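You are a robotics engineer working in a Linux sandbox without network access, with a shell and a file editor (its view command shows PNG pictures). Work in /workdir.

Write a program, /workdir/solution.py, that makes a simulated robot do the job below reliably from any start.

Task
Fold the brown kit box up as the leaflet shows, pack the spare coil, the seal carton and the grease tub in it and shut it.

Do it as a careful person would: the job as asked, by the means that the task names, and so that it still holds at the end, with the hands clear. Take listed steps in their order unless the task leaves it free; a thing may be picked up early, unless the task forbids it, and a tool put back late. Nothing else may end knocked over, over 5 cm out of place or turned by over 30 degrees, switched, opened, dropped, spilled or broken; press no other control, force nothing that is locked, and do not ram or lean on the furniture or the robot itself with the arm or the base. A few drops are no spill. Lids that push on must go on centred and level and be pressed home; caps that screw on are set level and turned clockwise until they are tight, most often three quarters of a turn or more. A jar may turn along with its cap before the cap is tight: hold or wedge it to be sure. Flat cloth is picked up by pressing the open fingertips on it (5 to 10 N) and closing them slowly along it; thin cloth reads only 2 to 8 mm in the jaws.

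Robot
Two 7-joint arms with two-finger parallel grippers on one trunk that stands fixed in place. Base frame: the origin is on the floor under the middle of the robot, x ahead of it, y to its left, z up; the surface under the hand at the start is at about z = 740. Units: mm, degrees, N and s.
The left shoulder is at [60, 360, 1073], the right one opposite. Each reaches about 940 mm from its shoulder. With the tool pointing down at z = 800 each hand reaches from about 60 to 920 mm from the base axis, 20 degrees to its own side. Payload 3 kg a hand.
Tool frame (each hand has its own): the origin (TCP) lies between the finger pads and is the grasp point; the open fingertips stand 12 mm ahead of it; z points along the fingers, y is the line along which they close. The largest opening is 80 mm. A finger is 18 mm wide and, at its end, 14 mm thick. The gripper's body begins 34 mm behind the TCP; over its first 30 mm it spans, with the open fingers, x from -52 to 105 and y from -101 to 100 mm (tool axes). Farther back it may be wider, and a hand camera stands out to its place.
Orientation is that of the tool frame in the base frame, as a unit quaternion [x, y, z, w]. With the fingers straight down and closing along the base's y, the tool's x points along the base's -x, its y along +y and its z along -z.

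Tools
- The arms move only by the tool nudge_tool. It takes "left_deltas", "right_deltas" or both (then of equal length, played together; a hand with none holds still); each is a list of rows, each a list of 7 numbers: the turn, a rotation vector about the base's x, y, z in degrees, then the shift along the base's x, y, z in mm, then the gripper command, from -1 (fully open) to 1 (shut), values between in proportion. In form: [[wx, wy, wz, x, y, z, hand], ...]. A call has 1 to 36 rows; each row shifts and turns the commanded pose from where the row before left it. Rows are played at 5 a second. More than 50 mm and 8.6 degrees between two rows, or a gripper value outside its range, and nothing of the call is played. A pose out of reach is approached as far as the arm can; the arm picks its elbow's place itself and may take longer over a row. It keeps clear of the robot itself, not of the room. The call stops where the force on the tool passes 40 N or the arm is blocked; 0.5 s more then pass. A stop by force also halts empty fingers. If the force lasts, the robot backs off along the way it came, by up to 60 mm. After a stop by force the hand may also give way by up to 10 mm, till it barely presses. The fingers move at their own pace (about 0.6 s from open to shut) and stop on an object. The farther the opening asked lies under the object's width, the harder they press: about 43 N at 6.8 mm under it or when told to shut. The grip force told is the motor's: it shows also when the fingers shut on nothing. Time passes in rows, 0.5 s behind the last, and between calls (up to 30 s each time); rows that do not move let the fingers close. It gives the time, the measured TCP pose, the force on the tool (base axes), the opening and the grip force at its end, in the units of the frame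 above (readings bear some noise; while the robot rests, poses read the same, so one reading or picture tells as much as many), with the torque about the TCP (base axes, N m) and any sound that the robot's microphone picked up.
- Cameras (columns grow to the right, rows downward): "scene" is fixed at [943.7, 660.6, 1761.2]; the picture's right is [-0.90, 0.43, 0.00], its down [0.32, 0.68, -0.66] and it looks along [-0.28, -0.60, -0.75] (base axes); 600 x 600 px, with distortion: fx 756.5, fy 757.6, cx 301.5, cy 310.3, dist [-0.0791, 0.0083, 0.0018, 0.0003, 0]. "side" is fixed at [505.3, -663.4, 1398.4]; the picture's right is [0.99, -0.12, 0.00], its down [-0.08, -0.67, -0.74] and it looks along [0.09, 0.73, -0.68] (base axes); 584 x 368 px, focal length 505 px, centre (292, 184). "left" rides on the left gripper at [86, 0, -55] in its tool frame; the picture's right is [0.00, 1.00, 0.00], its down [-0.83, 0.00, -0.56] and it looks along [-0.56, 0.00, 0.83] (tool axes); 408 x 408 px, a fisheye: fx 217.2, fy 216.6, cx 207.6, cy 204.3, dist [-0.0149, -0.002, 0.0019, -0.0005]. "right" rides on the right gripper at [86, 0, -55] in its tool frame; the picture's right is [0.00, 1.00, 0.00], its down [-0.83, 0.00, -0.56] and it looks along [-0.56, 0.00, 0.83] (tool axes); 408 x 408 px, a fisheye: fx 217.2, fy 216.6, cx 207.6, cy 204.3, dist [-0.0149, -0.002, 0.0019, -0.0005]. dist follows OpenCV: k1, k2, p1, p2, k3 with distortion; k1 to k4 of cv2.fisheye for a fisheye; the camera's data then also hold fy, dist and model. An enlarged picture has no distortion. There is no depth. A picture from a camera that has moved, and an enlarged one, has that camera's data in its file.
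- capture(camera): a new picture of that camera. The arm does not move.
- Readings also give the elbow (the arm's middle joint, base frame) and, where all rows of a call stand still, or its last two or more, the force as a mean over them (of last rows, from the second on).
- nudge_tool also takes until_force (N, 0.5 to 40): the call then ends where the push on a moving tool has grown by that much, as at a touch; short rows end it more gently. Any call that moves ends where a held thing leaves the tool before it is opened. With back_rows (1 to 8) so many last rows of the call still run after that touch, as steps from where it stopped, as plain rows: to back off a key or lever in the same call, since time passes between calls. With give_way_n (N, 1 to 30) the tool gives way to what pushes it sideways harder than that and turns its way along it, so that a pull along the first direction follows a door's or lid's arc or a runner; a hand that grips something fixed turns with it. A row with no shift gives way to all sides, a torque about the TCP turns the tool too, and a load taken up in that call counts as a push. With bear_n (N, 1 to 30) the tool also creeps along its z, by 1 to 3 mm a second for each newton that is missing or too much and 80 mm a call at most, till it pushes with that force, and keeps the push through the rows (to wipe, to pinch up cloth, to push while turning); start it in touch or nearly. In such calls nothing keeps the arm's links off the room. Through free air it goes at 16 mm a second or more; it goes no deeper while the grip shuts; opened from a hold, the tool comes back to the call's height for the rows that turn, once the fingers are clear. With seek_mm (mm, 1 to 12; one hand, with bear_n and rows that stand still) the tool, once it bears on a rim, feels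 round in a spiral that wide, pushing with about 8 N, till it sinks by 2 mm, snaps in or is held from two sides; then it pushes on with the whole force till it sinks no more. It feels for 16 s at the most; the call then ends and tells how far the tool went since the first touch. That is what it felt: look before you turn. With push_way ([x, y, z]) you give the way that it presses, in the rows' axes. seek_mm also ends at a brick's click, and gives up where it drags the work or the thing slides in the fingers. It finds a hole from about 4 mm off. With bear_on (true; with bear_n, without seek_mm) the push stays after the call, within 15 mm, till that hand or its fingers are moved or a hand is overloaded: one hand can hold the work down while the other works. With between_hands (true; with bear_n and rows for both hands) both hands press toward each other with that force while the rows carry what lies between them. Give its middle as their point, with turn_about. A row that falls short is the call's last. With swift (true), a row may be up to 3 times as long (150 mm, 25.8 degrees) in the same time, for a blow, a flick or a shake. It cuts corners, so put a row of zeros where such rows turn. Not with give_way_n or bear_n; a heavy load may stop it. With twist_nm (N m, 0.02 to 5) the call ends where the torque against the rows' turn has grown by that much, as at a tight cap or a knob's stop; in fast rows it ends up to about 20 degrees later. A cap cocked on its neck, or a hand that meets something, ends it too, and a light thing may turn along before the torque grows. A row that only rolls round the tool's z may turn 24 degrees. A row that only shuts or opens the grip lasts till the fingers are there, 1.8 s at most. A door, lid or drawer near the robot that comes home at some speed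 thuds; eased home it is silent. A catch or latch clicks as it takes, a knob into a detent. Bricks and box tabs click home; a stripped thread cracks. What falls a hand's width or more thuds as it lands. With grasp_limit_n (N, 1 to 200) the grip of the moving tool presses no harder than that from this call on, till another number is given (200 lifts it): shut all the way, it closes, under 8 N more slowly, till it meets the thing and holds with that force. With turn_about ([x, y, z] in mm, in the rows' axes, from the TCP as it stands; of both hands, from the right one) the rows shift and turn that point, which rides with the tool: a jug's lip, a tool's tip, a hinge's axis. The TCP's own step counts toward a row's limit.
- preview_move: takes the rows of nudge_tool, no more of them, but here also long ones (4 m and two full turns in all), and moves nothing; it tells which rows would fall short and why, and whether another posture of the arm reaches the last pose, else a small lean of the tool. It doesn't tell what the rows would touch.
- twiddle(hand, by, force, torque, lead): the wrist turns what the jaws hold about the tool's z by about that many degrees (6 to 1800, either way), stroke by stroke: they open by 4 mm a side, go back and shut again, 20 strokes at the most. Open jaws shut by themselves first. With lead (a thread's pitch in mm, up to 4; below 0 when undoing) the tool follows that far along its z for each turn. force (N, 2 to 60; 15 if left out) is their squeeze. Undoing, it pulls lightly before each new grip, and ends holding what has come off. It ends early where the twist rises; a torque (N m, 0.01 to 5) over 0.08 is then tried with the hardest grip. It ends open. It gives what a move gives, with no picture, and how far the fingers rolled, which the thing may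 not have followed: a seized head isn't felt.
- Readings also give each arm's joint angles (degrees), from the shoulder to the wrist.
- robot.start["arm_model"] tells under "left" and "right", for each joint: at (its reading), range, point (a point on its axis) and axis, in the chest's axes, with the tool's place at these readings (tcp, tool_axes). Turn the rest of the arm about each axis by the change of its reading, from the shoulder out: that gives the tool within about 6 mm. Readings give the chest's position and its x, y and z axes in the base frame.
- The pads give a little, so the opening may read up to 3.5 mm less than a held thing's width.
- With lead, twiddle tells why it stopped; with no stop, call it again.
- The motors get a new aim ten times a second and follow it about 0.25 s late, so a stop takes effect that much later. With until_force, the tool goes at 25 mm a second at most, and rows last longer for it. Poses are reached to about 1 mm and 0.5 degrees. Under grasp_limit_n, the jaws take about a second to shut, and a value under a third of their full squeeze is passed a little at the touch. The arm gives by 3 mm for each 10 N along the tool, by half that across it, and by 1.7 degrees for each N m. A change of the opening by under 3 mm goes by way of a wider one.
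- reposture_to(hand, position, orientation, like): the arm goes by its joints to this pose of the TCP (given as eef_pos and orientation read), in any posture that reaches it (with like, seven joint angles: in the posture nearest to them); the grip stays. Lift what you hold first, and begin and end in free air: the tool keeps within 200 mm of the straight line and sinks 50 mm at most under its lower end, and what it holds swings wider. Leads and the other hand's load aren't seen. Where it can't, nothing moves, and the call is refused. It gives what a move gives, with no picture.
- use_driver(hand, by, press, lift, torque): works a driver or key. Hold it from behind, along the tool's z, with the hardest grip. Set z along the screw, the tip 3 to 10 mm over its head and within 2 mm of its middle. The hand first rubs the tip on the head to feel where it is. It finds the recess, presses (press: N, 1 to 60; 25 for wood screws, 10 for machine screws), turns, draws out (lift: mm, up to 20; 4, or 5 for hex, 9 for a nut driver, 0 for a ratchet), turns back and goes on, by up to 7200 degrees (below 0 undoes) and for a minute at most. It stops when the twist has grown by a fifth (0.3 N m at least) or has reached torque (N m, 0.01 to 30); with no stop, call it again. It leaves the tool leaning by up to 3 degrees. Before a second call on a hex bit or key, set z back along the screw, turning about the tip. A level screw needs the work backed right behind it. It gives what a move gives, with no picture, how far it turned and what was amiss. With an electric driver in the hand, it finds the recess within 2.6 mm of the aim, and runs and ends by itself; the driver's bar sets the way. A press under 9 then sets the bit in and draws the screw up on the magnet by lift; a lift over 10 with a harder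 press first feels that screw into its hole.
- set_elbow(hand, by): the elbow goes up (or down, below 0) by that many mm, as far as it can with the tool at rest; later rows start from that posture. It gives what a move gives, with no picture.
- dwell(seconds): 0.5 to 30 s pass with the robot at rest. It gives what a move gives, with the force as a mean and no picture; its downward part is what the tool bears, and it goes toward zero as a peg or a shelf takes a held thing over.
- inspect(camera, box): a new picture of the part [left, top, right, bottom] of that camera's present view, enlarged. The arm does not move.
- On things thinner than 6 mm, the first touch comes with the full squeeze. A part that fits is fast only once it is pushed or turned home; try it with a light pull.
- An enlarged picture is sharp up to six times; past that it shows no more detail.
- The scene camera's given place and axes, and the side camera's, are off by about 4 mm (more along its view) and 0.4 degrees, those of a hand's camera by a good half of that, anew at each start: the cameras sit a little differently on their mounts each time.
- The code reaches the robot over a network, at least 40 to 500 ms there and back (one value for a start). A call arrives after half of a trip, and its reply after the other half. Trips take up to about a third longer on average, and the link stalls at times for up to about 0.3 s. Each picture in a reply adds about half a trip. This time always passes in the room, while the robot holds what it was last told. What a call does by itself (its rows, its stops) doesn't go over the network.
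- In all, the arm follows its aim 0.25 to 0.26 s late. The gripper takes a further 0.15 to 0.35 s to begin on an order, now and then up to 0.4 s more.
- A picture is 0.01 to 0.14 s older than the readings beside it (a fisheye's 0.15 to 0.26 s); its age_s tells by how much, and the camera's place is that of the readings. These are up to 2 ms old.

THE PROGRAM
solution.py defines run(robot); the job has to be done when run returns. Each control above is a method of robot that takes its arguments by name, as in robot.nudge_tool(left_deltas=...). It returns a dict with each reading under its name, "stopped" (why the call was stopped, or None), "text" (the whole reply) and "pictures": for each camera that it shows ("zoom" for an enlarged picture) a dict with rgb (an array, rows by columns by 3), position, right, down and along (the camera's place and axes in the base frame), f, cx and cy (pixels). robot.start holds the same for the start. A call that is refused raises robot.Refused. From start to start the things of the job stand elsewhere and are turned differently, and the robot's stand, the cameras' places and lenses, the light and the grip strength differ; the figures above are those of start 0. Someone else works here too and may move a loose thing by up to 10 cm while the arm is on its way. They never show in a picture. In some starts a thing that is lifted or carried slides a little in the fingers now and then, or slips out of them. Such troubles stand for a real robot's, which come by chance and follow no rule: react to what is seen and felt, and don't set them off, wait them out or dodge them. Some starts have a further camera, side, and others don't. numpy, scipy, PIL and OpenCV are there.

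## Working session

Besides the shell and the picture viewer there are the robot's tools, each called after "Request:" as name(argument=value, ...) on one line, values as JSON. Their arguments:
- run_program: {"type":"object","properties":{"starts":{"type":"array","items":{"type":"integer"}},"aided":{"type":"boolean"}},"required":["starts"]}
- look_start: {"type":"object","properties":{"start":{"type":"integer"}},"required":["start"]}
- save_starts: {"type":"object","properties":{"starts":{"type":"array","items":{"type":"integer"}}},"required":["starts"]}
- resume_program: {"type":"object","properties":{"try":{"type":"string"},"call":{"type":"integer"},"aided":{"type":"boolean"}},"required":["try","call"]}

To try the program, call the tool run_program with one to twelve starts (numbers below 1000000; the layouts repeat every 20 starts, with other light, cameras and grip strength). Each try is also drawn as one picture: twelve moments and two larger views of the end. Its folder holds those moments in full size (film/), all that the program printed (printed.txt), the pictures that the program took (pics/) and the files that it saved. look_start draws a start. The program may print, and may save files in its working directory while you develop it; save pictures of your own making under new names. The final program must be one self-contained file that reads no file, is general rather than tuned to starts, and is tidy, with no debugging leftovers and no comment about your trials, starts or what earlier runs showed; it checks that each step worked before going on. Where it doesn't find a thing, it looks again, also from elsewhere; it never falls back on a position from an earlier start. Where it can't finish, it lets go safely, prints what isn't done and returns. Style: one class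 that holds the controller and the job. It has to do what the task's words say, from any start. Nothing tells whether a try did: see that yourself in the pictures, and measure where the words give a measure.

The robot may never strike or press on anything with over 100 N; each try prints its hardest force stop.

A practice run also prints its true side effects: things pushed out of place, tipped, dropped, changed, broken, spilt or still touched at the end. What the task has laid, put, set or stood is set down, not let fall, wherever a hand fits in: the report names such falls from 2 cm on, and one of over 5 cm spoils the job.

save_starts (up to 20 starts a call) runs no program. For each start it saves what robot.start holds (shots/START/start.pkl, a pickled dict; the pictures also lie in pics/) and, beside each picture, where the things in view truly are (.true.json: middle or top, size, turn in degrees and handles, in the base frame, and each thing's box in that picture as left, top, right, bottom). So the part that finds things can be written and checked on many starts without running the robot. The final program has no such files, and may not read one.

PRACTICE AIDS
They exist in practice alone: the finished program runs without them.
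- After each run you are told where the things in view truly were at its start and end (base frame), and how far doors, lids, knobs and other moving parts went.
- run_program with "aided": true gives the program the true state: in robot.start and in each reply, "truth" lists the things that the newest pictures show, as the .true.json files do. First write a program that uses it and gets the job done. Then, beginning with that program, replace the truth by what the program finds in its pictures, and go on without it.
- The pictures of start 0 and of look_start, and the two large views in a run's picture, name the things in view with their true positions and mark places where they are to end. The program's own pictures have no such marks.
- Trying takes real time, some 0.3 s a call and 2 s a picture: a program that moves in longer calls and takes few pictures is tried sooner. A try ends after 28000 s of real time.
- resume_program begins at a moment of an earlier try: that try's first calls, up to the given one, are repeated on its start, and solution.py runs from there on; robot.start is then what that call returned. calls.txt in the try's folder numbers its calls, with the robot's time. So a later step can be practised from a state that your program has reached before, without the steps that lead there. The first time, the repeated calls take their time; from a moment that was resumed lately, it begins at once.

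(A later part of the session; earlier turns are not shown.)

View /workdir/start0/pics/000_scene.png

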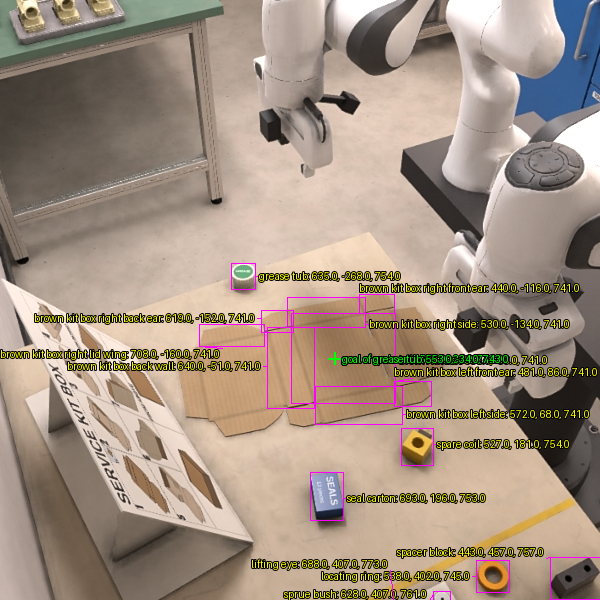

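Request:
run_program(starts=[360,361,362,365,367,368,371,372,374,376,378,379])

```text
start 360: the program ran to its end; ended at 1290 s after 638 calls; force stops 0; side effects: none; picture: runs/058_start360/film.png
truly, at the start (base frame, mm): brown kit box middle [551.0, -33.0, 741.0], turned -101.0 degrees; spare coil middle [527.0, 181.0, 754.0], turned 120.0 degrees; brown kit box inside top [553.0, -34.0, 743.0], turned -101.0 degrees; seal carton middle [693.0, 196.0, 753.0], turned 73.0 degrees; grease tub middle [635.0, -268.0, 754.0], turned 151.0 degrees; brown kit box right back ear middle [619.0, -152.0, 741.0], turned to 0.0 degrees (shut 90.0, open 0.0); brown kit box right lid wing middle [708.0, -160.0, 741.0], turned to 0.0 degrees (shut 90.0, open 0.0); brown kit box right side middle [530.0, -134.0, 741.0], turned to 0.0 degrees (shut 90.0, open 0.0); brown kit box left front ear middle [481.0, 86.0, 741.0], turned to -0.0 degrees (shut 90.0, open 0.0); brown kit box lid middle [724.0, -68.0, 741.0], turned to 0.0 degrees (shut 90.0, open 0.0); brown kit box back wall middle [640.0, -51.0, 741.0], turned to -0.0 degrees (shut 90.0, open 0.0); locating ring middle [538.0, 402.0, 745.0], turned 90.0 degrees; brown kit box left side middle [572.0, 68.0, 741.0], turned to 0.0 degrees (shut 90.0, open 0.0); brown kit box lid flap middle [803.0, -84.0, 741.0], turned to 0.0 degrees (shut 90.0, open 0.0); sprue bush middle [628.0, 407.0, 761.0], turned -90.0 degrees; spacer block middle [443.0, 457.0, 757.0], turned -90.0 degrees
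truly, at the end (base frame, mm): brown kit box middle [438.0, -1.0, 741.0], turned -90.0 degrees; spare coil middle [476.0, 35.0, 757.0], turned -90.0 degrees; brown kit box inside top [440.0, -1.0, 743.0], turned -90.0 degrees; seal carton middle [414.0, 1.0, 756.0], turned 90.0 degrees; grease tub middle [473.0, -31.0, 756.0], turned 150.0 degrees; brown kit box right lid wing middle [443.0, -77.0, 767.0], turned to 94.0 degrees (shut 90.0, open 0.0); brown kit box right side middle [438.0, -82.0, 763.0], turned to 89.3 degrees (shut 90.0, open 0.0); brown kit box right back ear middle [504.0, -58.0, 763.0], turned to 89.3 degrees (shut 90.0, open 0.0); brown kit box lid middle [445.0, -1.0, 783.0], turned to 93.8 degrees (shut 90.0, open 0.0); brown kit box right front ear middle [372.0, -56.0, 763.0], turned to 89.5 degrees (shut 90.0, open 0.0); brown kit box back wall middle [508.0, 0.0, 763.0], turned to 87.1 degrees (shut 90.0, open 0.0); brown kit box wall top middle [372.0, -1.0, 785.0], turned to 84.0 degrees (shut 90.0, open 0.0); brown kit box lid flap middle [380.0, -1.0, 765.0], turned to 85.7 degrees (shut 90.0, open 0.0); brown kit box inner wall middle [376.0, -1.0, 764.0], turned to 95.0 degrees (shut 90.0, open 0.0); brown kit box front wall middle [368.0, -1.0, 763.0], turned to 89.3 degrees (shut 90.0, open 0.0); locating ring middle [538.0, 402.0, 745.0], turned 90.0 degrees
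truly, parts that move: brown kit box right back ear turns from 90 (shut) to 0 (open) degrees: 0 at the start, -61.6 to 148.5 on the way, 89.3 at the end; brown kit box right lid wing turns from 90 (shut) to 0 (open) degrees: 0 at the start, -0.1 to 161.3 on the way, 94 at the end; brown kit box right side turns from 90 (shut) to 0 (open) degrees: 0 at the start, 0 to 155.4 on the way, 89.3 at the end; brown kit box left front ear turns from 90 (shut) to 0 (open) degrees: -0 at the start, -57.1 to 147.7 on the way, 89.5 at the end; brown kit box lid turns from 90 (shut) to 0 (open) degrees: 0 at the start, -0.3 to 93.8 on the way, 93.8 at the end; brown kit box back wall turns from 90 (shut) to 0 (open) degrees: -0 at the start, -2.9 to 90.6 on the way, 87.1 at the end; brown kit box left side turns from 90 (shut) to 0 (open) degrees: 0 at the start, 0 to 154 on the way, 89.7 at the end; brown kit box lid flap turns from 90 (shut) to 0 (open) degrees: 0 at the start, 0 to 107.8 on the way, 85.7 at the end
The box is folded, packed and shut.

start 361: the program ran to its end; ended at 1747 s after 734 calls; force stops 2, the hardest at 40 N; side effects: none; picture: runs/058_start361/film.png
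truly, at the start (base frame, mm): brown kit box middle [390.0, -89.0, 741.0], turned -114.0 degrees; spare coil middle [427.0, 167.0, 754.0], turned -111.0 degrees; brown kit box inside top [391.0, -90.0, 743.0], turned -114.0 degrees; seal carton middle [531.0, 97.0, 753.0], turned -155.0 degrees; grease tub middle [425.0, -312.0, 754.0], turned 148.0 degrees; lifting eye middle [588.0, 257.0, 773.0], turned -90.0 degrees; sprue bush middle [528.0, 257.0, 761.0], turned -90.0 degrees; return spring middle [588.0, 317.0, 769.0], turned -90.0 degrees; brown kit box right lid wing middle [514.0, -248.0, 741.0], turned to 0.0 degrees (shut 90.0, open 0.0); leaflet middle [862.0, -68.0, 873.0], turned -86.0 degrees; pin holder middle [558.0, 317.0, 754.0], turned -90.0 degrees; guide pillar middle [528.0, 317.0, 761.0], turned -90.0 degrees; brown kit box lid flap middle [624.0, -195.0, 741.0], turned to 0.0 degrees (shut 90.0, open 0.0); return spring middle [588.0, 377.0, 769.0], turned -90.0 degrees; brown kit box left lid wing middle [591.0, -78.0, 741.0], turned to 0.0 degrees (shut 90.0, open 0.0); brown kit box left back ear middle [514.0, -32.0, 741.0], turned to 0.0 degrees (shut 90.0, open 0.0)
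truly, at the end (base frame, mm): brown kit box middle [427.0, -68.0, 741.0], turned -91.0 degrees; spare coil middle [464.0, -30.0, 757.0], turned -91.0 degrees; brown kit box inside top [429.0, -68.0, 743.0], turned -91.0 degrees; seal carton middle [403.0, -65.0, 756.0], turned 89.0 degrees; grease tub middle [462.0, -100.0, 756.0], turned 146.0 degrees; brown kit box left lid wing middle [433.0, 9.0, 767.0], turned to 91.9 degrees (shut 90.0, open 0.0); brown kit box left side middle [428.0, 14.0, 763.0], turned to 89.8 degrees (shut 90.0, open 0.0); brown kit box right lid wing middle [431.0, -144.0, 767.0], turned to 93.1 degrees (shut 90.0, open 0.0); brown kit box right side middle [426.0, -150.0, 763.0], turned to 89.4 degrees (shut 90.0, open 0.0); brown kit box left back ear middle [494.0, -11.0, 763.0], turned to 89.3 degrees (shut 90.0, open 0.0); brown kit box right back ear middle [493.0, -126.0, 763.0], turned to 89.3 degrees (shut 90.0, open 0.0); brown kit box lid middle [435.0, -68.0, 783.0], turned to 94.1 degrees (shut 90.0, open 0.0); sprue bush middle [528.0, 257.0, 761.0], turned -90.0 degrees; brown kit box left front ear middle [362.0, -13.0, 763.0], turned to 89.5 degrees (shut 90.0, open 0.0); brown kit box right front ear middle [361.0, -122.0, 763.0], turned to 89.5 degrees (shut 90.0, open 0.0); locating ring middle [438.0, 252.0, 745.0], turned 90.0 degrees
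truly, parts that move: brown kit box right lid wing turns from 90 (shut) to 0 (open) degrees: 0 at the start, -0.1 to 159.3 on the way, 93.1 at the end; brown kit box lid flap turns from 90 (shut) to 0 (open) degrees: 0 at the start, 0 to 106.1 on the way, 85.5 at the end; brown kit box left lid wing turns from 90 (shut) to 0 (open) degrees: 0 at the start, -0.1 to 163 on the way, 91.9 at the end; brown kit box left back ear turns from 90 (shut) to 0 (open) degrees: 0 at the start, -70.8 to 146.6 on the way, 89.3 at the end; brown kit box right back ear turns from 90 (shut) to 0 (open) degrees: 0 at the start, -72 to 151.2 on the way, 89.3 at the end; brown kit box back wall turns from 90 (shut) to 0 (open) degrees: -0 at the start, -3.3 to 90.6 on the way, 87.1 at the end; brown kit box lid turns from 90 (shut) to 0 (open) degrees: -0 at the start, -0.3 to 94.1 on the way, 94.1 at the end; brown kit box right side turns from 90 (shut) to 0 (open) degrees: 0 at the start, 0 to 158.6 on the way, 89.4 at the end
The box is folded, packed and shut.

start 362: the program ran to its end; ended at 1504 s after 693 calls; force stops 0; side effects: none; picture: runs/058_start362/film.png
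truly, at the start (base frame, mm): brown kit box middle [473.0, -91.0, 741.0], turned -87.0 degrees; spare coil middle [474.0, 64.0, 754.0], turned 155.0 degrees; brown kit box inside top [475.0, -91.0, 743.0], turned -87.0 degrees; seal carton middle [621.0, 98.0, 753.0], turned 0.0 degrees; grease tub middle [370.0, -325.0, 754.0], turned 88.0 degrees; brown kit box left back ear middle [558.0, 16.0, 741.0], turned to 0.0 degrees (shut 90.0, open 0.0); brown kit box left side middle [468.0, 12.0, 741.0], turned to 0.0 degrees (shut 90.0, open 0.0); brown kit box left lid wing middle [647.0, 11.0, 741.0], turned to 0.0 degrees (shut 90.0, open 0.0); lifting eye middle [588.0, 307.0, 773.0], turned -90.0 degrees; sprue bush middle [528.0, 307.0, 761.0], turned -90.0 degrees; brown kit box back wall middle [564.0, -87.0, 741.0], turned to -0.0 degrees (shut 90.0, open 0.0); brown kit box left front ear middle [375.0, 7.0, 741.0], turned to -0.0 degrees (shut 90.0, open 0.0); brown kit box lid middle [649.0, -82.0, 741.0], turned to 0.0 degrees (shut 90.0, open 0.0); locating ring middle [438.0, 302.0, 745.0], turned 90.0 degrees; brown kit box right side middle [478.0, -194.0, 741.0], turned to 0.0 degrees (shut 90.0, open 0.0); return spring middle [588.0, 367.0, 769.0], turned -90.0 degrees
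truly, at the end (base frame, mm): brown kit box middle [421.0, -10.0, 741.0], turned -90.0 degrees; spare coil middle [461.0, 27.0, 757.0], turned -91.0 degrees; brown kit box inside top [423.0, -10.0, 743.0], turned -90.0 degrees; seal carton middle [397.0, -7.0, 756.0], turned -91.0 degrees; grease tub middle [455.0, -41.0, 756.0], turned 87.0 degrees; brown kit box right lid wing middle [425.0, -86.0, 767.0], turned to 94.0 degrees (shut 90.0, open 0.0); brown kit box right side middle [420.0, -92.0, 763.0], turned to 89.3 degrees (shut 90.0, open 0.0); brown kit box right back ear middle [487.0, -68.0, 763.0], turned to 89.3 degrees (shut 90.0, open 0.0); sprue bush middle [528.0, 307.0, 761.0], turned -90.0 degrees; brown kit box lid middle [428.0, -10.0, 783.0], turned to 93.9 degrees (shut 90.0, open 0.0); brown kit box right front ear middle [355.0, -64.0, 763.0], turned to 89.5 degrees (shut 90.0, open 0.0); lifting eye middle [588.0, 307.0, 773.0], turned -90.0 degrees; brown kit box back wall middle [491.0, -11.0, 763.0], turned to 87.1 degrees (shut 90.0, open 0.0); locating ring middle [438.0, 302.0, 745.0], turned 90.0 degrees; guide pillar middle [528.0, 367.0, 761.0], turned -90.0 degrees; brown kit box wall top middle [355.0, -10.0, 785.0], turned to 83.9 degrees (shut 90.0, open 0.0)
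truly, parts that move: brown kit box left back ear turns from 90 (shut) to 0 (open) degrees: 0 at the start, -56.8 to 148.6 on the way, 89.3 at the end; brown kit box left side turns from 90 (shut) to 0 (open) degrees: 0 at the start, -0.1 to 154 on the way, 89.8 at the end; brown kit box left lid wing turns from 90 (shut) to 0 (open) degrees: 0 at the start, -0.1 to 162 on the way, 91.5 at the end; brown kit box back wall turns from 90 (shut) to 0 (open) degrees: -0 at the start, -2.8 to 90.6 on the way, 87.1 at the end; brown kit box left front ear turns from 90 (shut) to 0 (open) degrees: -0 at the start, -56.9 to 147.8 on the way, 89.5 at the end; brown kit box lid turns from 90 (shut) to 0 (open) degrees: 0 at the start, -0.2 to 93.9 on the way, 93.9 at the end; brown kit box right side turns from 90 (shut) to 0 (open) degrees: 0 at the start, 0 to 156.1 on the way, 89.3 at the end; brown kit box right back ear turns from 90 (shut) to 0 (open) degrees: 0 at the start, -64 to 148.1 on the way, 89.3 at the end
The box is folded, packed and shut.

start 365: the program ran to its end; ended at 1366 s after 643 calls; force stops 0; side effects: none; picture: runs/058_start365/film.png
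truly, at the start (base frame, mm): brown kit box middle [458.0, -85.0, 741.0], turned -102.0 degrees; spare coil middle [360.0, 112.0, 754.0], turned 30.0 degrees; brown kit box inside top [459.0, -85.0, 743.0], turned -102.0 degrees; seal carton middle [637.0, 60.0, 753.0], turned 18.0 degrees; grease tub middle [516.0, -310.0, 754.0], turned 111.0 degrees; lifting eye middle [588.0, 257.0, 773.0], turned -90.0 degrees; sprue bush middle [528.0, 257.0, 761.0], turned -90.0 degrees; return spring middle [588.0, 317.0, 769.0], turned -90.0 degrees; guide pillar middle [528.0, 317.0, 761.0], turned -90.0 degrees; pin holder middle [558.0, 317.0, 754.0], turned -90.0 degrees; locating ring middle [438.0, 252.0, 745.0], turned 90.0 degrees; brown kit box right lid wing middle [613.0, -214.0, 741.0], turned to 0.0 degrees (shut 90.0, open 0.0); core insert middle [438.0, 315.0, 751.0], turned -90.0 degrees; return spring middle [588.0, 377.0, 769.0], turned -90.0 degrees; guide pillar middle [528.0, 377.0, 761.0], turned -90.0 degrees; brown kit box right back ear middle [524.0, -205.0, 741.0], turned to 0.0 degrees (shut 90.0, open 0.0)
truly, at the end (base frame, mm): brown kit box middle [422.0, -57.0, 741.0], turned -90.0 degrees; spare coil middle [463.0, -21.0, 757.0], turned -90.0 degrees; brown kit box inside top [424.0, -57.0, 743.0], turned -90.0 degrees; seal carton middle [400.0, -56.0, 756.0], turned -91.0 degrees; grease tub middle [458.0, -87.0, 756.0], turned 111.0 degrees; brown kit box left lid wing middle [427.0, 20.0, 767.0], turned to 91.4 degrees (shut 90.0, open 0.0); brown kit box right lid wing middle [427.0, -132.0, 767.0], turned to 94.3 degrees (shut 90.0, open 0.0); brown kit box left side middle [422.0, 25.0, 763.0], turned to 89.5 degrees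 (shut 90.0, open 0.0); brown kit box right side middle [422.0, -138.0, 763.0], turned to 89.4 degrees (shut 90.0, open 0.0); brown kit box left back ear middle [488.0, 1.0, 763.0], turned to 89.3 degrees (shut 90.0, open 0.0); brown kit box right back ear middle [488.0, -114.0, 763.0], turned to 89.4 degrees (shut 90.0, open 0.0); sprue bush middle [528.0, 257.0, 761.0], turned -90.0 degrees; brown kit box lid middle [429.0, -57.0, 783.0], turned to 94.1 degrees (shut 90.0, open 0.0); brown kit box left front ear middle [356.0, -2.0, 763.0], turned to 89.5 degrees (shut 90.0, open 0.0); locating ring middle [438.0, 252.0, 745.0], turned 90.0 degrees; brown kit box right front ear middle [356.0, -111.0, 763.0], turned to 89.5 degrees (shut 90.0, open 0.0)
truly, parts that move: brown kit box right lid wing turns from 90 (shut) to 0 (open) degrees: 0 at the start, -0.1 to 162.2 on the way, 94.3 at the end; brown kit box right back ear turns from 90 (shut) to 0 (open) degrees: 0 at the start, -62.1 to 147.2 on the way, 89.4 at the end; brown kit box right side turns from 90 (shut) to 0 (open) degrees: 0 at the start, 0 to 155.6 on the way, 89.4 at the end; brown kit box back wall turns from 90 (shut) to 0 (open) degrees: -0 at the start, -2.2 to 90.6 on the way, 87.2 at the end; brown kit box right front ear turns from 90 (shut) to 0 (open) degrees: -0 at the start, -62.2 to 146.8 on the way, 89.5 at the end; brown kit box left front ear turns from 90 (shut) to 0 (open) degrees: -0 at the start, -63.2 to 150.1 on the way, 89.5 at the end; brown kit box left side turns from 90 (shut) to 0 (open) degrees: 0 at the start, 0 to 155.9 on the way, 89.5 at the end; brown kit box wall top turns from 90 (shut) to 0 (open) degrees: -0 at the start, -0.3 to 97.8 on the way, 85.4 at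 the end
The box is folded, packed and shut.

start 367: the program ran to its end; ended at 1372 s after 652 calls; force stops 0; side effects: none; picture: runs/058_start367/film.png
truly, at the start (base frame, mm): brown kit box middle [469.0, 36.0, 741.0], turned -83.0 degrees; spare coil middle [591.0, 187.0, 754.0], turned -26.0 degrees; brown kit box inside top [471.0, 36.0, 743.0], turned -83.0 degrees; seal carton middle [378.0, 203.0, 753.0], turned -110.0 degrees; grease tub middle [458.0, -159.0, 754.0], turned 169.0 degrees; lifting eye middle [588.0, 307.0, 773.0], turned -90.0 degrees; return spring middle [588.0, 367.0, 769.0], turned -90.0 degrees; sprue bush middle [528.0, 307.0, 761.0], turned -90.0 degrees; guide pillar middle [528.0, 367.0, 761.0], turned -90.0 degrees; return spring middle [588.0, 427.0, 769.0], turned -90.0 degrees; guide pillar middle [528.0, 427.0, 761.0], turned -90.0 degrees; pin holder middle [558.0, 367.0, 754.0], turned -90.0 degrees; core insert middle [438.0, 365.0, 751.0], turned -90.0 degrees; locating ring middle [438.0, 302.0, 745.0], turned 90.0 degrees; core insert middle [438.0, 427.0, 751.0], turned -90.0 degrees; spacer block middle [343.0, 357.0, 757.0], turned -90.0 degrees
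truly, at the end (base frame, mm): brown kit box middle [423.0, -10.0, 741.0], turned -90.0 degrees; spare coil middle [456.0, 27.0, 757.0], turned 89.0 degrees; brown kit box inside top [425.0, -10.0, 743.0], turned -90.0 degrees; seal carton middle [401.0, -7.0, 756.0], turned -90.0 degrees; grease tub middle [460.0, -41.0, 756.0], turned 79.0 degrees; brown kit box right lid wing middle [428.0, -86.0, 767.0], turned to 94.5 degrees (shut 90.0, open 0.0); brown kit box right side middle [423.0, -92.0, 763.0], turned to 89.3 degrees (shut 90.0, open 0.0); brown kit box right back ear middle [489.0, -67.0, 763.0], turned to 89.4 degrees (shut 90.0, open 0.0); sprue bush middle [528.0, 307.0, 761.0], turned -90.0 degrees; brown kit box lid middle [430.0, -10.0, 784.0], turned to 93.7 degrees (shut 90.0, open 0.0); brown kit box right front ear middle [357.0, -65.0, 763.0], turned to 89.5 degrees (shut 90.0, open 0.0); lifting eye middle [588.0, 307.0, 773.0], turned -90.0 degrees; brown kit box back wall middle [493.0, -10.0, 763.0], turned to 87.1 degrees (shut 90.0, open 0.0); locating ring middle [438.0, 302.0, 745.0], turned 90.0 degrees; guide pillar middle [528.0, 367.0, 761.0], turned -90.0 degrees; brown kit box wall top middle [357.0, -10.0, 785.0], turned to 83.5 degrees (shut 90.0, open 0.0)
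truly, parts that move: brown kit box left side turns from 90 (shut) to 0 (open) degrees: 0 at the start, 0 to 155.9 on the way, 89.9 at the end; brown kit box left back ear turns from 90 (shut) to 0 (open) degrees: 0 at the start, -63.2 to 148.2 on the way, 89.3 at the end; brown kit box right side turns from 90 (shut) to 0 (open) degrees: 0 at the start, 0 to 155.4 on the way, 89.3 at the end; brown kit box left front ear turns from 90 (shut) to 0 (open) degrees: -0 at the start, -62.7 to 151.1 on the way, 89.5 at the end; brown kit box right front ear turns from 90 (shut) to 0 (open) degrees: -0 at the start, -61.6 to 146.1 on the way, 89.5 at the end; brown kit box left lid wing turns from 90 (shut) to 0 (open) degrees: 0 at the start, -0.1 to 160.2 on the way, 89.8 at the end; brown kit box lid turns from 90 (shut) to 0 (open) degrees: -0 at the start, -0.3 to 93.7 on the way, 93.7 at the end; brown kit box back wall turns from 90 (shut) to 0 (open) degrees: -0 at the start, -2.5 to 90.6 on the way, 87.1 at the end
The box is folded, packed and shut.

start 368: the program ran to its end; ended at 1417 s after 637 calls; force stops 0; side effects: none; picture: runs/058_start368/film.png
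truly, at the start (base frame, mm): brown kit box middle [548.0, 44.0, 741.0], turned -120.0 degrees; spare coil middle [686.0, 206.0, 754.0], turned 122.0 degrees; brown kit box inside top [550.0, 43.0, 743.0], turned -120.0 degrees; seal carton middle [546.0, 239.0, 753.0], turned 4.0 degrees; grease tub middle [505.0, -140.0, 754.0], turned -63.0 degrees; brown kit box right lid wing middle [657.0, -126.0, 741.0], turned to 0.0 degrees (shut 90.0, open 0.0); brown kit box right back ear middle [575.0, -91.0, 741.0], turned to 0.0 degrees (shut 90.0, open 0.0); brown kit box left front ear middle [519.0, 179.0, 741.0], turned to -0.0 degrees (shut 90.0, open 0.0); spacer block middle [443.0, 407.0, 757.0], turned -90.0 degrees; locating ring middle [538.0, 352.0, 745.0], turned 90.0 degrees; brown kit box lid middle [701.0, -44.0, 741.0], turned to -0.0 degrees (shut 90.0, open 0.0); brown kit box inner wall middle [427.0, 113.0, 741.0], turned to 0.0 degrees (shut 90.0, open 0.0); brown kit box back wall middle [627.0, -2.0, 741.0], turned to -0.0 degrees (shut 90.0, open 0.0); brown kit box lid flap middle [771.0, -84.0, 741.0], turned to 0.0 degrees (shut 90.0, open 0.0); brown kit box wall top middle [448.0, 101.0, 741.0], turned to -0.0 degrees (shut 90.0, open 0.0); brown kit box right side middle [497.0, -46.0, 741.0], turned to 0.0 degrees (shut 90.0, open 0.0)
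truly, at the end (base frame, mm): brown kit box middle [449.0, 1.0, 741.0], turned -90.0 degrees; spare coil middle [478.0, 36.0, 757.0], turned 90.0 degrees; brown kit box inside top [451.0, 1.0, 743.0], turned -90.0 degrees; seal carton middle [428.0, 1.0, 756.0], turned -90.0 degrees; grease tub middle [486.0, -31.0, 756.0], turned -153.0 degrees; brown kit box right lid wing middle [454.0, -75.0, 767.0], turned to 93.9 degrees (shut 90.0, open 0.0); brown kit box right side middle [449.0, -81.0, 763.0], turned to 89.3 degrees (shut 90.0, open 0.0); brown kit box lid middle [457.0, 0.0, 784.0], turned to 93.7 degrees (shut 90.0, open 0.0); brown kit box right front ear middle [383.0, -54.0, 763.0], turned to 89.5 degrees (shut 90.0, open 0.0); brown kit box back wall middle [520.0, 0.0, 763.0], turned to 87.1 degrees (shut 90.0, open 0.0); brown kit box wall top middle [383.0, 1.0, 785.0], turned to 84.0 degrees (shut 90.0, open 0.0); locating ring middle [538.0, 352.0, 745.0], turned 90.0 degrees; brown kit box lid flap middle [392.0, 1.0, 766.0], turned to 85.8 degrees (shut 90.0, open 0.0); brown kit box inner wall middle [387.0, 1.0, 764.0], turned to 95.0 degrees (shut 90.0, open 0.0); spacer block middle [443.0, 407.0, 757.0], turned -90.0 degrees; brown kit box front wall middle [380.0, 1.0, 763.0], turned to 89.3 degrees (shut 90.0, open 0.0)
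truly, parts that move: brown kit box right lid wing turns from 90 (shut) to 0 (open) degrees: 0 at the start, -0.1 to 161.1 on the way, 93.9 at the end; brown kit box right back ear turns from 90 (shut) to 0 (open) degrees: 0 at the start, -58.7 to 143.9 on the way, 89.3 at the end; brown kit box left front ear turns from 90 (shut) to 0 (open) degrees: -0 at the start, -59.7 to 146.6 on the way, 89.5 at the end; brown kit box lid turns from 90 (shut) to 0 (open) degrees: -0 at the start, -0.3 to 93.7 on the way, 93.7 at the end; brown kit box inner wall turns from 90 (shut) to 0 (open) degrees: 0 at the start, -0.9 to 108.8 on the way, 95 at the end; brown kit box back wall turns from 90 (shut) to 0 (open) degrees: -0 at the start, -2.5 to 90.6 on the way, 87.1 at the end; brown kit box lid flap turns from 90 (shut) to 0 (open) degrees: 0 at the start, 0 to 103.8 on the way, 85.8 at the end; brown kit box wall top turns from 90 (shut) to 0 (open) degrees: -0 at the start, -0.3 to 97.9 on the way, 84 at the end
The box is folded, packed and shut.

start 371: the program ran to its end; ended at 1310 s after 609 calls; force stops 0; side effects: none; picture: runs/058_start371/film.png
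truly, at the start (base frame, mm): brown kit box middle [622.0, -6.0, 741.0], turned -156.0 degrees; spare coil middle [424.0, 155.0, 754.0], turned -179.0 degrees; brown kit box inside top [622.0, -8.0, 743.0], turned -156.0 degrees; seal carton middle [663.0, 307.0, 753.0], turned 137.0 degrees; grease tub middle [458.0, -99.0, 754.0], turned -92.0 degrees; brown kit box right lid wing middle [611.0, -208.0, 741.0], turned to 0.0 degrees (shut 90.0, open 0.0); brown kit box right back ear middle [565.0, -131.0, 741.0], turned to 0.0 degrees (shut 90.0, open 0.0); brown kit box lid middle [695.0, -167.0, 741.0], turned to 0.0 degrees (shut 90.0, open 0.0); spacer block middle [443.0, 457.0, 757.0], turned -90.0 degrees; brown kit box back wall middle [659.0, -89.0, 741.0], turned to -0.0 degrees (shut 90.0, open 0.0); locating ring middle [538.0, 402.0, 745.0], turned 90.0 degrees; brown kit box right side middle [528.0, -49.0, 741.0], turned to 0.0 degrees (shut 90.0, open 0.0); brown kit box lid flap middle [728.0, -241.0, 741.0], turned to 0.0 degrees (shut 90.0, open 0.0); sprue bush middle [628.0, 407.0, 761.0], turned -90.0 degrees; core insert middle [538.0, 465.0, 751.0], turned -90.0 degrees; brown kit box inner wall middle [564.0, 121.0, 741.0], turned to 0.0 degrees (shut 90.0, open 0.0)
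truly, at the end (base frame, mm): brown kit box middle [451.0, 0.0, 741.0], turned -90.0 degrees; spare coil middle [481.0, 39.0, 757.0], turned 90.0 degrees; brown kit box inside top [452.0, 0.0, 743.0], turned -90.0 degrees; seal carton middle [425.0, 2.0, 756.0], turned 90.0 degrees; grease tub middle [486.0, -30.0, 756.0], turned 177.0 degrees; brown kit box right lid wing middle [455.0, -76.0, 767.0], turned to 93.6 degrees (shut 90.0, open 0.0); brown kit box right side middle [451.0, -81.0, 763.0], turned to 89.5 degrees (shut 90.0, open 0.0); brown kit box right back ear middle [517.0, -57.0, 763.0], turned to 89.3 degrees (shut 90.0, open 0.0); brown kit box lid middle [458.0, 0.0, 783.0], turned to 93.9 degrees (shut 90.0, open 0.0); brown kit box right front ear middle [385.0, -54.0, 763.0], turned to 89.5 degrees (shut 90.0, open 0.0); brown kit box back wall middle [521.0, 0.0, 763.0], turned to 87.1 degrees (shut 90.0, open 0.0); brown kit box wall top middle [385.0, 0.0, 785.0], turned to 83.0 degrees (shut 90.0, open 0.0); brown kit box lid flap middle [393.0, 0.0, 765.0], turned to 85.6 degrees (shut 90.0, open 0.0); brown kit box inner wall middle [388.0, 0.0, 764.0], turned to 96.0 degrees (shut 90.0, open 0.0); brown kit box front wall middle [381.0, 0.0, 763.0], turned to 89.3 degrees (shut 90.0, open 0.0); locating ring middle [538.0, 402.0, 745.0], turned 90.0 degrees
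truly, parts that move: brown kit box right lid wing turns from 90 (shut) to 0 (open) degrees: 0 at the start, -0.1 to 160.7 on the way, 93.6 at the end; brown kit box right back ear turns from 90 (shut) to 0 (open) degrees: 0 at the start, -65 to 148.1 on the way, 89.3 at the end; brown kit box lid turns from 90 (shut) to 0 (open) degrees: 0 at the start, -0.3 to 93.9 on the way, 93.9 at the end; brown kit box back wall turns from 90 (shut) to 0 (open) degrees: -0 at the start, -3.1 to 90.6 on the way, 87.1 at the end; brown kit box right side turns from 90 (shut) to 0 (open) degrees: 0 at the start, 0 to 156.4 on the way, 89.5 at the end; brown kit box lid flap turns from 90 (shut) to 0 (open) degrees: 0 at the start, 0 to 104.5 on the way, 85.6 at the end; brown kit box inner wall turns from 90 (shut) to 0 (open) degrees: 0 at the start, -0.4 to 108.5 on the way, 96 at the end; brown kit box wall top turns from 90 (shut) to 0 (open) degrees: -0 at the start, -0.8 to 97.9 on the way, 83 at the end
The box is folded, packed and shut.

start 372: the program ran to its end; ended at 1327 s after 673 calls; force stops 1, the hardest at 40 N; side effects: none; picture: runs/058_start372/film.png
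truly, at the start (base frame, mm): brown kit box middle [478.0, 80.0, 741.0], turned -84.0 degrees; spare coil middle [373.0, 263.0, 754.0], turned -15.0 degrees; brown kit box inside top [480.0, 80.0, 743.0], turned -84.0 degrees; seal carton middle [573.0, 278.0, 753.0], turned -39.0 degrees; grease tub middle [412.0, -257.0, 754.0], turned -128.0 degrees; sprue bush middle [528.0, 357.0, 761.0], turned -90.0 degrees; lifting eye middle [588.0, 357.0, 773.0], turned -90.0 degrees; guide pillar middle [528.0, 417.0, 761.0], turned -90.0 degrees; return spring middle [588.0, 417.0, 769.0], turned -90.0 degrees; locating ring middle [438.0, 352.0, 745.0], turned 90.0 degrees; pin holder middle [558.0, 417.0, 754.0], turned -90.0 degrees; core insert middle [438.0, 415.0, 751.0], turned -90.0 degrees; guide pillar middle [528.0, 477.0, 761.0], turned -90.0 degrees; return spring middle [588.0, 477.0, 769.0], turned -90.0 degrees; brown kit box right back ear middle [578.0, -13.0, 741.0], turned to 0.0 degrees (shut 90.0, open 0.0); brown kit box right side middle [488.0, -22.0, 741.0], turned to 0.0 degrees (shut 90.0, open 0.0)
truly, at the end (base frame, mm): brown kit box middle [423.0, 6.0, 741.0], turned -90.0 degrees; spare coil middle [457.0, 42.0, 757.0], turned -89.0 degrees; brown kit box inside top [425.0, 6.0, 743.0], turned -90.0 degrees; seal carton middle [397.0, 7.0, 756.0], turned -89.0 degrees; grease tub middle [460.0, -26.0, 756.0], turned -127.0 degrees; brown kit box left lid wing middle [427.0, 82.0, 767.0], turned to 93.1 degrees (shut 90.0, open 0.0); brown kit box right lid wing middle [428.0, -70.0, 767.0], turned to 93.5 degrees (shut 90.0, open 0.0); brown kit box left side middle [423.0, 88.0, 763.0], turned to 89.8 degrees (shut 90.0, open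 0.0); brown kit box right side middle [424.0, -76.0, 763.0], turned to 89.2 degrees (shut 90.0, open 0.0); brown kit box left back ear middle [489.0, 64.0, 763.0], turned to 89.3 degrees (shut 90.0, open 0.0); brown kit box lid middle [430.0, 6.0, 783.0], turned to 93.9 degrees (shut 90.0, open 0.0); brown kit box right front ear middle [358.0, -49.0, 763.0], turned to 89.5 degrees (shut 90.0, open 0.0); brown kit box left front ear middle [357.0, 60.0, 763.0], turned to 89.5 degrees (shut 90.0, open 0.0); brown kit box back wall middle [493.0, 7.0, 763.0], turned to 87.1 degrees (shut 90.0, open 0.0); sprue bush middle [528.0, 357.0, 761.0], turned -90.0 degrees; brown kit box wall top middle [357.0, 5.0, 785.0], turned to 82.5 degrees (shut 90.0, open 0.0)
truly, parts that move: brown kit box right back ear turns from 90 (shut) to 0 (open) degrees: 0 at the start, -65 to 146 on the way, 89.5 at the end; brown kit box right side turns from 90 (shut) to 0 (open) degrees: 0 at the start, 0 to 156.4 on the way, 89.2 at the end; brown kit box left side turns from 90 (shut) to 0 (open) degrees: 0 at the start, 0 to 156.6 on the way, 89.8 at the end; brown kit box left back ear turns from 90 (shut) to 0 (open) degrees: 0 at the start, -65.6 to 142.9 on the way, 89.3 at the end; brown kit box left front ear turns from 90 (shut) to 0 (open) degrees: -0 at the start, -63.6 to 150.3 on the way, 89.5 at the end; brown kit box back wall turns from 90 (shut) to 0 (open) degrees: -0 at the start, -2 to 90.6 on the way, 87.1 at the end; brown kit box front wall turns from 90 (shut) to 0 (open) degrees: -0 at the start, -0.1 to 90.6 on the way, 89.4 at the end; brown kit box left lid wing turns from 90 (shut) to 0 (open) degrees: 0 at the start, -0.1 to 165.5 on the way, 93.1 at the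 end
The box is folded, packed and shut.

start 374: the program ran to its end; ended at 1220 s after 596 calls; force stops 0; side effects: none; picture: runs/058_start374/film.png
truly, at the start (base frame, mm): brown kit box middle [589.0, 61.0, 741.0], turned -110.0 degrees; spare coil middle [456.0, 232.0, 754.0], turned -113.0 degrees; brown kit box inside top [591.0, 60.0, 743.0], turned -110.0 degrees; seal carton middle [533.0, 322.0, 753.0], turned -36.0 degrees; grease tub middle [526.0, -262.0, 754.0], turned 34.0 degrees; brown kit box right side middle [553.0, -36.0, 741.0], turned to 0.0 degrees (shut 90.0, open 0.0); brown kit box right front ear middle [466.0, -4.0, 741.0], turned to -0.0 degrees (shut 90.0, open 0.0); brown kit box right back ear middle [638.0, -67.0, 741.0], turned to 0.0 degrees (shut 90.0, open 0.0); brown kit box left front ear middle [538.0, 189.0, 741.0], turned to -0.0 degrees (shut 90.0, open 0.0); brown kit box right lid wing middle [724.0, -89.0, 741.0], turned to 0.0 degrees (shut 90.0, open 0.0); brown kit box front wall middle [504.0, 92.0, 741.0], turned to -0.0 degrees (shut 90.0, open 0.0); locating ring middle [538.0, 402.0, 745.0], turned 90.0 degrees; brown kit box back wall middle [674.0, 29.0, 741.0], turned to -0.0 degrees (shut 90.0, open 0.0); brown kit box wall top middle [481.0, 101.0, 741.0], turned to -0.0 degrees (shut 90.0, open 0.0); spacer block middle [443.0, 457.0, 757.0], turned -90.0 degrees; brown kit box inner wall middle [458.0, 109.0, 741.0], turned to 0.0 degrees (shut 90.0, open 0.0)
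truly, at the end (base frame, mm): brown kit box middle [440.0, 4.0, 741.0], turned -90.0 degrees; spare coil middle [474.0, 40.0, 757.0], turned 89.0 degrees; brown kit box inside top [442.0, 4.0, 743.0], turned -90.0 degrees; seal carton middle [416.0, 5.0, 756.0], turned -90.0 degrees; grease tub middle [476.0, -26.0, 756.0], turned 35.0 degrees; brown kit box right lid wing middle [445.0, -71.0, 767.0], turned to 94.3 degrees (shut 90.0, open 0.0); brown kit box right side middle [440.0, -77.0, 763.0], turned to 89.4 degrees (shut 90.0, open 0.0); brown kit box right back ear middle [506.0, -53.0, 763.0], turned to 89.4 degrees (shut 90.0, open 0.0); brown kit box lid middle [447.0, 4.0, 783.0], turned to 94.1 degrees (shut 90.0, open 0.0); brown kit box right front ear middle [374.0, -50.0, 763.0], turned to 89.5 degrees (shut 90.0, open 0.0); brown kit box back wall middle [511.0, 4.0, 763.0], turned to 87.2 degrees (shut 90.0, open 0.0); brown kit box wall top middle [374.0, 4.0, 785.0], turned to 83.9 degrees (shut 90.0, open 0.0); brown kit box lid flap middle [383.0, 4.0, 765.0], turned to 85.5 degrees (shut 90.0, open 0.0); brown kit box inner wall middle [378.0, 4.0, 764.0], turned to 95.1 degrees (shut 90.0, open 0.0); brown kit box front wall middle [371.0, 4.0, 763.0], turned to 89.3 degrees (shut 90.0, open 0.0); locating ring middle [538.0, 402.0, 745.0], turned 90.0 degrees
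truly, parts that move: brown kit box right side turns from 90 (shut) to 0 (open) degrees: 0 at the start, 0 to 156.1 on the way, 89.4 at the end; brown kit box right front ear turns from 90 (shut) to 0 (open) degrees: -0 at the start, -63.9 to 145.1 on the way, 89.5 at the end; brown kit box right back ear turns from 90 (shut) to 0 (open) degrees: 0 at the start, -64 to 146.4 on the way, 89.4 at the end; brown kit box left front ear turns from 90 (shut) to 0 (open) degrees: -0 at the start, -61.2 to 150.1 on the way, 89.5 at the end; brown kit box right lid wing turns from 90 (shut) to 0 (open) degrees: 0 at the start, 0 to 162.5 on the way, 94.3 at the end; brown kit box front wall turns from 90 (shut) to 0 (open) degrees: -0 at the start, -0.1 to 90.7 on the way, 89.3 at the end; brown kit box back wall turns from 90 (shut) to 0 (open) degrees: -0 at the start, -2.3 to 90.6 on the way, 87.2 at the end; brown kit box wall top turns from 90 (shut) to 0 (open) degrees: -0 at the start, -0.1 to 97.8 on the way, 83.9 at the end
The box is folded, packed and shut.

start 376: the program ran to its end; ended at 1203 s after 488 calls; force stops 1, the hardest at 42 N; side effects: none; picture: runs/058_start376/film.png
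truly, at the start (base frame, mm): brown kit box middle [399.0, -71.0, 741.0], turned -125.0 degrees; spare coil middle [670.0, 158.0, 754.0], turned -61.0 degrees; brown kit box inside top [400.0, -72.0, 743.0], turned -125.0 degrees; seal carton middle [581.0, 73.0, 753.0], turned 7.0 degrees; grease tub middle [550.0, -339.0, 754.0], turned 68.0 degrees; lifting eye middle [588.0, 307.0, 773.0], turned -90.0 degrees; sprue bush middle [528.0, 307.0, 761.0], turned -90.0 degrees; return spring middle [588.0, 367.0, 769.0], turned -90.0 degrees; brown kit box lid flap middle [610.0, -218.0, 741.0], turned to 0.0 degrees (shut 90.0, open 0.0); brown kit box right lid wing middle [492.0, -250.0, 741.0], turned to 0.0 degrees (shut 90.0, open 0.0); pin holder middle [558.0, 367.0, 754.0], turned -90.0 degrees; guide pillar middle [528.0, 367.0, 761.0], turned -90.0 degrees; brown kit box lid middle [543.0, -172.0, 741.0], turned to -0.0 degrees (shut 90.0, open 0.0); return spring middle [588.0, 427.0, 769.0], turned -90.0 degrees; locating ring middle [438.0, 302.0, 745.0], turned 90.0 degrees; guide pillar middle [528.0, 427.0, 761.0], turned -90.0 degrees
truly, at the end (base frame, mm): brown kit box middle [335.0, -9.0, 741.0], turned -90.0 degrees; spare coil middle [648.0, 214.0, 754.0], turned 2.0 degrees; brown kit box inside top [337.0, -9.0, 743.0], turned -90.0 degrees; seal carton middle [528.0, 209.0, 753.0], turned -180.0 degrees; grease tub middle [550.0, -339.0, 754.0], turned 68.0 degrees; sprue bush middle [528.0, 307.0, 761.0], turned -90.0 degrees; brown kit box right lid wing middle [473.0, -102.0, 826.0], turned to 1.4 degrees (shut 90.0, open 0.0); lifting eye middle [588.0, 307.0, 773.0], turned -90.0 degrees; locating ring middle [438.0, 302.0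, 745.0], turned 90.0 degrees; guide pillar middle [528.0, 367.0, 761.0], turned -90.0 degrees; core insert middle [438.0, 365.0, 751.0], turned -90.0 degrees; return spring middle [588.0, 367.0, 769.0], turned -90.0 degrees; brown kit box left lid wing middle [460.0, 66.0, 835.0], turned to 97.4 degrees (shut 90.0, open 0.0); pin holder middle [558.0, 367.0, 754.0], turned -90.0 degrees; guide pillar middle [528.0, 427.0, 761.0], turned -90.0 degrees; spacer block middle [343.0, 357.0, 757.0], turned -90.0 degrees
truly, parts that move: brown kit box lid flap turns from 90 (shut) to 0 (open) degrees: 0 at the start, 0 to 0.3 on the way, 0.3 at the end; brown kit box right lid wing turns from 90 (shut) to 0 (open) degrees: 0 at the start, 0 to 2.3 on the way, 1.4 at the end; brown kit box lid turns from 90 (shut) to 0 (open) degrees: -0 at the start, -0.2 to 38.1 on the way, 14.3 at the end; brown kit box right back ear turns from 90 (shut) to 0 (open) degrees: 0 at the start, -62.7 to 146.6 on the way, 85.5 at the end; brown kit box back wall turns from 90 (shut) to 0 (open) degrees: -0 at the start, -2.6 to 84.6 on the way, 41.8 at the end; brown kit box right side turns from 90 (shut) to 0 (open) degrees: 0 at the start, 0 to 155.7 on the way, 89.7 at the end; brown kit box left back ear turns from 90 (shut) to 0 (open) degrees: 0 at the start, -0.7 to 137.1 on the way, 84.4 at the end; brown kit box left side turns from 90 (shut) to 0 (open) degrees: 0 at the start, 0 to 133.9 on the way, 88.7 at the end
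The job is not done. Could not fold the back wall, nor do what follows it: 5 tries have failed.

start 378: the program ran to its end; ended at 1567 s after 728 calls; force stops 1, the hardest at 40 N; side effects: none; picture: runs/058_start378/film.png
truly, at the start (base frame, mm): brown kit box middle [707.0, -101.0, 741.0], turned 87.0 degrees; spare coil middle [563.0, 164.0, 754.0], turned -12.0 degrees; brown kit box inside top [705.0, -101.0, 743.0], turned 87.0 degrees; seal carton middle [679.0, 137.0, 753.0], turned 109.0 degrees; grease tub middle [618.0, -287.0, 754.0], turned 105.0 degrees; brown kit box right lid wing middle [532.0, 0.0, 741.0], turned to 0.0 degrees (shut 90.0, open 0.0); locating ring middle [588.0, 302.0, 745.0], turned 90.0 degrees; brown kit box right back ear middle [622.0, 6.0, 741.0], turned to 0.0 degrees (shut 90.0, open 0.0); sprue bush middle [678.0, 307.0, 761.0], turned -90.0 degrees; spacer block middle [493.0, 357.0, 757.0], turned -90.0 degrees; brown kit box left lid wing middle [524.0, -186.0, 741.0], turned to 0.0 degrees (shut 90.0, open 0.0); brown kit box left back ear middle [613.0, -200.0, 741.0], turned to 0.0 degrees (shut 90.0, open 0.0); core insert middle [588.0, 365.0, 751.0], turned -90.0 degrees; lifting eye middle [738.0, 307.0, 773.0], turned -90.0 degrees; brown kit box right side middle [712.0, 2.0, 741.0], turned to 0.0 degrees (shut 90.0, open 0.0); guide pillar middle [678.0, 367.0, 761.0], turned -90.0 degrees
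truly, at the end (base frame, mm): brown kit box middle [493.0, -18.0, 741.0], turned -91.0 degrees; spare coil middle [528.0, 20.0, 757.0], turned 88.0 degrees; brown kit box inside top [495.0, -18.0, 743.0], turned -91.0 degrees; seal carton middle [469.0, -16.0, 756.0], turned -91.0 degrees; grease tub middle [528.0, -52.0, 756.0], turned 14.0 degrees; brown kit box left lid wing middle [499.0, 59.0, 767.0], turned to 92.1 degrees (shut 90.0, open 0.0); brown kit box right lid wing middle [496.0, -94.0, 767.0], turned to 93.9 degrees (shut 90.0, open 0.0); brown kit box left side middle [495.0, 64.0, 763.0], turned to 89.8 degrees (shut 90.0, open 0.0); brown kit box right side middle [491.0, -99.0, 763.0], turned to 89.3 degrees (shut 90.0, open 0.0); brown kit box right back ear middle [558.0, -76.0, 763.0], turned to 89.4 degrees (shut 90.0, open 0.0); brown kit box left back ear middle [560.0, 38.0, 763.0], turned to 89.3 degrees (shut 90.0, open 0.0); brown kit box lid middle [500.0, -18.0, 783.0], turned to 93.8 degrees (shut 90.0, open 0.0); brown kit box left front ear middle [428.0, 38.0, 763.0], turned to 89.5 degrees (shut 90.0, open 0.0); brown kit box right front ear middle [426.0, -71.0, 763.0], turned to 89.5 degrees (shut 90.0, open 0.0); brown kit box back wall middle [563.0, -19.0, 763.0], turned to 87.1 degrees (shut 90.0, open 0.0); locating ring middle [588.0, 302.0, 745.0], turned 90.0 degrees
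truly, parts that move: brown kit box right lid wing turns from 90 (shut) to 0 (open) degrees: 0 at the start, -0.1 to 161.1 on the way, 93.9 at the end; brown kit box right back ear turns from 90 (shut) to 0 (open) degrees: 0 at the start, -49.9 to 144.4 on the way, 89.4 at the end; brown kit box left lid wing turns from 90 (shut) to 0 (open) degrees: 0 at the start, -0.1 to 162.5 on the way, 92.1 at the end; brown kit box left back ear turns from 90 (shut) to 0 (open) degrees: 0 at the start, -64.6 to 145.6 on the way, 89.3 at the end; brown kit box right side turns from 90 (shut) to 0 (open) degrees: 0 at the start, 0 to 152 on the way, 89.3 at the end; brown kit box lid flap turns from 90 (shut) to 0 (open) degrees: 0 at the start, 0 to 105.8 on the way, 85.7 at the end; brown kit box lid turns from 90 (shut) to 0 (open) degrees: 0 at the start, -0.4 to 93.8 on the way, 93.8 at the end; brown kit box back wall turns from 90 (shut) to 0 (open) degrees: -0 at the start, -1.1 to 90.6 on the way, 87.1 at the end
The box is folded, packed and shut.

start 379: the program ran to its end; ended at 1514 s after 686 calls; force stops 0; side effects: none; picture: runs/058_start379/film.png
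truly, at the start (base frame, mm): brown kit box middle [547.0, -62.0, 741.0], turned -103.0 degrees; spare coil middle [745.0, 146.0, 754.0], turned -26.0 degrees; brown kit box inside top [548.0, -63.0, 743.0], turned -103.0 degrees; seal carton middle [470.0, 219.0, 753.0], turned -147.0 degrees; grease tub middle [506.0, -337.0, 754.0], turned 171.0 degrees; locating ring middle [538.0, 302.0, 745.0], turned 90.0 degrees; sprue bush middle [628.0, 307.0, 761.0], turned -90.0 degrees; brown kit box right side middle [524.0, -163.0, 741.0], turned to 0.0 degrees (shut 90.0, open 0.0); spacer block middle [443.0, 357.0, 757.0], turned -90.0 degrees; brown kit box right back ear middle [612.0, -182.0, 741.0], turned to 0.0 degrees (shut 90.0, open 0.0); core insert middle [538.0, 365.0, 751.0], turned -90.0 degrees; guide pillar middle [628.0, 367.0, 761.0], turned -90.0 degrees; lifting eye middle [688.0, 307.0, 773.0], turned -90.0 degrees; brown kit box right front ear middle [434.0, -143.0, 741.0], turned to -0.0 degrees (shut 90.0, open 0.0); spacer block middle [443.0, 427.0, 757.0], turned -90.0 degrees; brown kit box right lid wing middle [701.0, -192.0, 741.0], turned to 0.0 degrees (shut 90.0, open 0.0)
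truly, at the end (base frame, mm): brown kit box middle [442.0, -13.0, 741.0], turned -90.0 degrees; brown kit box inside top [444.0, -13.0, 743.0], turned -90.0 degrees; grease tub middle [476.0, -46.0, 756.0], turned 169.0 degrees; brown kit box right lid wing middle [446.0, -89.0, 767.0], turned to 93.6 degrees (shut 90.0, open 0.0); brown kit box right side middle [442.0, -95.0, 763.0], turned to 89.4 degrees (shut 90.0, open 0.0); brown kit box right back ear middle [508.0, -71.0, 763.0], turned to 89.4 degrees (shut 90.0, open 0.0); brown kit box lid middle [449.0, -13.0, 783.0], turned to 94.1 degrees (shut 90.0, open 0.0); brown kit box right front ear middle [376.0, -68.0, 763.0], turned to 89.5 degrees (shut 90.0, open 0.0); brown kit box back wall middle [512.0, -14.0, 763.0], turned to 87.2 degrees (shut 90.0, open 0.0); spacer block middle [443.0, 357.0, 757.0], turned -90.0 degrees; locating ring middle [538.0, 302.0, 745.0], turned 90.0 degrees; brown kit box wall top middle [376.0, -13.0, 785.0], turned to 82.8 degrees (shut 90.0, open 0.0); core insert middle [538.0, 365.0, 751.0], turned -90.0 degrees; brown kit box lid flap middle [384.0, -13.0, 764.0], turned to 85.4 degrees (shut 90.0, open 0.0); brown kit box inner wall middle [380.0, -13.0, 764.0], turned to 96.2 degrees (shut 90.0, open 0.0); sprue bush middle [628.0, 307.0, 761.0], turned -90.0 degrees
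truly, parts that move: brown kit box right side turns from 90 (shut) to 0 (open) degrees: 0 at the start, 0 to 153.6 on the way, 89.4 at the end; brown kit box right back ear turns from 90 (shut) to 0 (open) degrees: 0 at the start, -55.4 to 146.5 on the way, 89.4 at the end; brown kit box right front ear turns from 90 (shut) to 0 (open) degrees: -0 at the start, -55.5 to 147.5 on the way, 89.5 at the end; brown kit box right lid wing turns from 90 (shut) to 0 (open) degrees: 0 at the start, -0.1 to 160.3 on the way, 93.6 at the end; brown kit box left front ear turns from 90 (shut) to 0 (open) degrees: -0 at the start, -63.3 to 145.8 on the way, 89.5 at the end; brown kit box front wall turns from 90 (shut) to 0 (open) degrees: -0 at the start, -0.1 to 90.6 on the way, 89.4 at the end; brown kit box wall top turns from 90 (shut) to 0 (open) degrees: -0 at the start, -0.9 to 97.9 on the way, 82.8 at the end; brown kit box inner wall turns from 90 (shut) to 0 (open) degrees: 0 at the start, -0.5 to 109 on the way, 96.2 at the end
The box is folded, packed and shut.
```

```bash
cd /workdir; md5sum solution.py; cat runs/058_start376/printed.txt; wc -l runs/058_start376/calls.txt; grep -n -v "nudge_tool$" runs/058_start376/calls.txt | cut -d: -f2- | tr '\n' ';' | cut -c1-4000; ls runs/058_start376/pics | wc -l; ls runs/058_start376/film
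```

```text
ed0260e0d01c2eda523368a4579a244e  solution.py
The job is not done. Could not fold the back wall, nor do what follows it: 5 tries have failed.
488 runs/058_start376/calls.txt
2 4.5 s capture;3 5.2 s capture;6 14.1 s capture;8 16.8 s capture;18 44.4 s capture;19 44.9 s capture;22 53.9 s capture;24 57.9 s capture;34 89.5 s capture;35 90.1 s capture;47 123.9 s capture;48 124.4 s capture;50 131.7 s capture;51 132.2 s capture;53 138.5 s capture;54 139.1 s capture;56 143.2 s capture;57 143.7 s capture;90 209.2 s capture;95 231.9 s dwell;100 242.6 s capture;101 243.3 s capture;133 305.7 s capture;142 333.4 s reposture_to;143 336.0 s reposture_to;145 340.2 s capture;146 340.8 s capture;153 354.9 s capture;158 377.0 s dwell;163 389.7 s capture;164 390.3 s capture;174 409.0 s capture;179 430.5 s dwell;184 443.0 s capture;185 443.6 s capture;192 457.3 s capture;197 479.9 s dwell;202 492.6 s capture;203 493.1 s capture;204 497.6 s reposture_to;213 516.0 s capture;218 537.8 s dwell;223 552.0 s capture;224 552.6 s capture;275 649.7 s capture;276 650.2 s capture;303 706.5 s capture;304 707.1 s capture;318 736.1 s capture;357 842.6 s capture;358 843.2 s capture;370 878.9 s reposture_to;371 882.3 s reposture_to;373 886.6 s capture;374 887.1 s capture;382 919.4 s dwell;389 937.3 s capture;390 937.8 s capture;391 942.6 s reposture_to;399 968.0 s dwell;406 985.8 s capture;407 986.4 s capture;408 990.9 s reposture_to;416 1016.3 s dwell;423 1034.1 s capture;424 1034.7 s capture;425 1039.2 s reposture_to;457 1102.9 s capture;462 1126.9 s dwell;467 1138.0 s capture;468 1138.6 s capture;469 1150.1 s reposture_to;477 1175.4 s dwell;484 1193.3 s capture;485 1193.8 s capture;486 1198.5 s reposture_to;487 1199.6 s reposture_to;488 1202.7 s reposture_to;
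120
00_0s.png
01_44s.png
02_89s.png
03_131s.png
04_188s.png
05_277s.png
06_395s.png
07_552s.png
08_761s.png
09_896s.png
10_1051s.png
11_1203s.png
```

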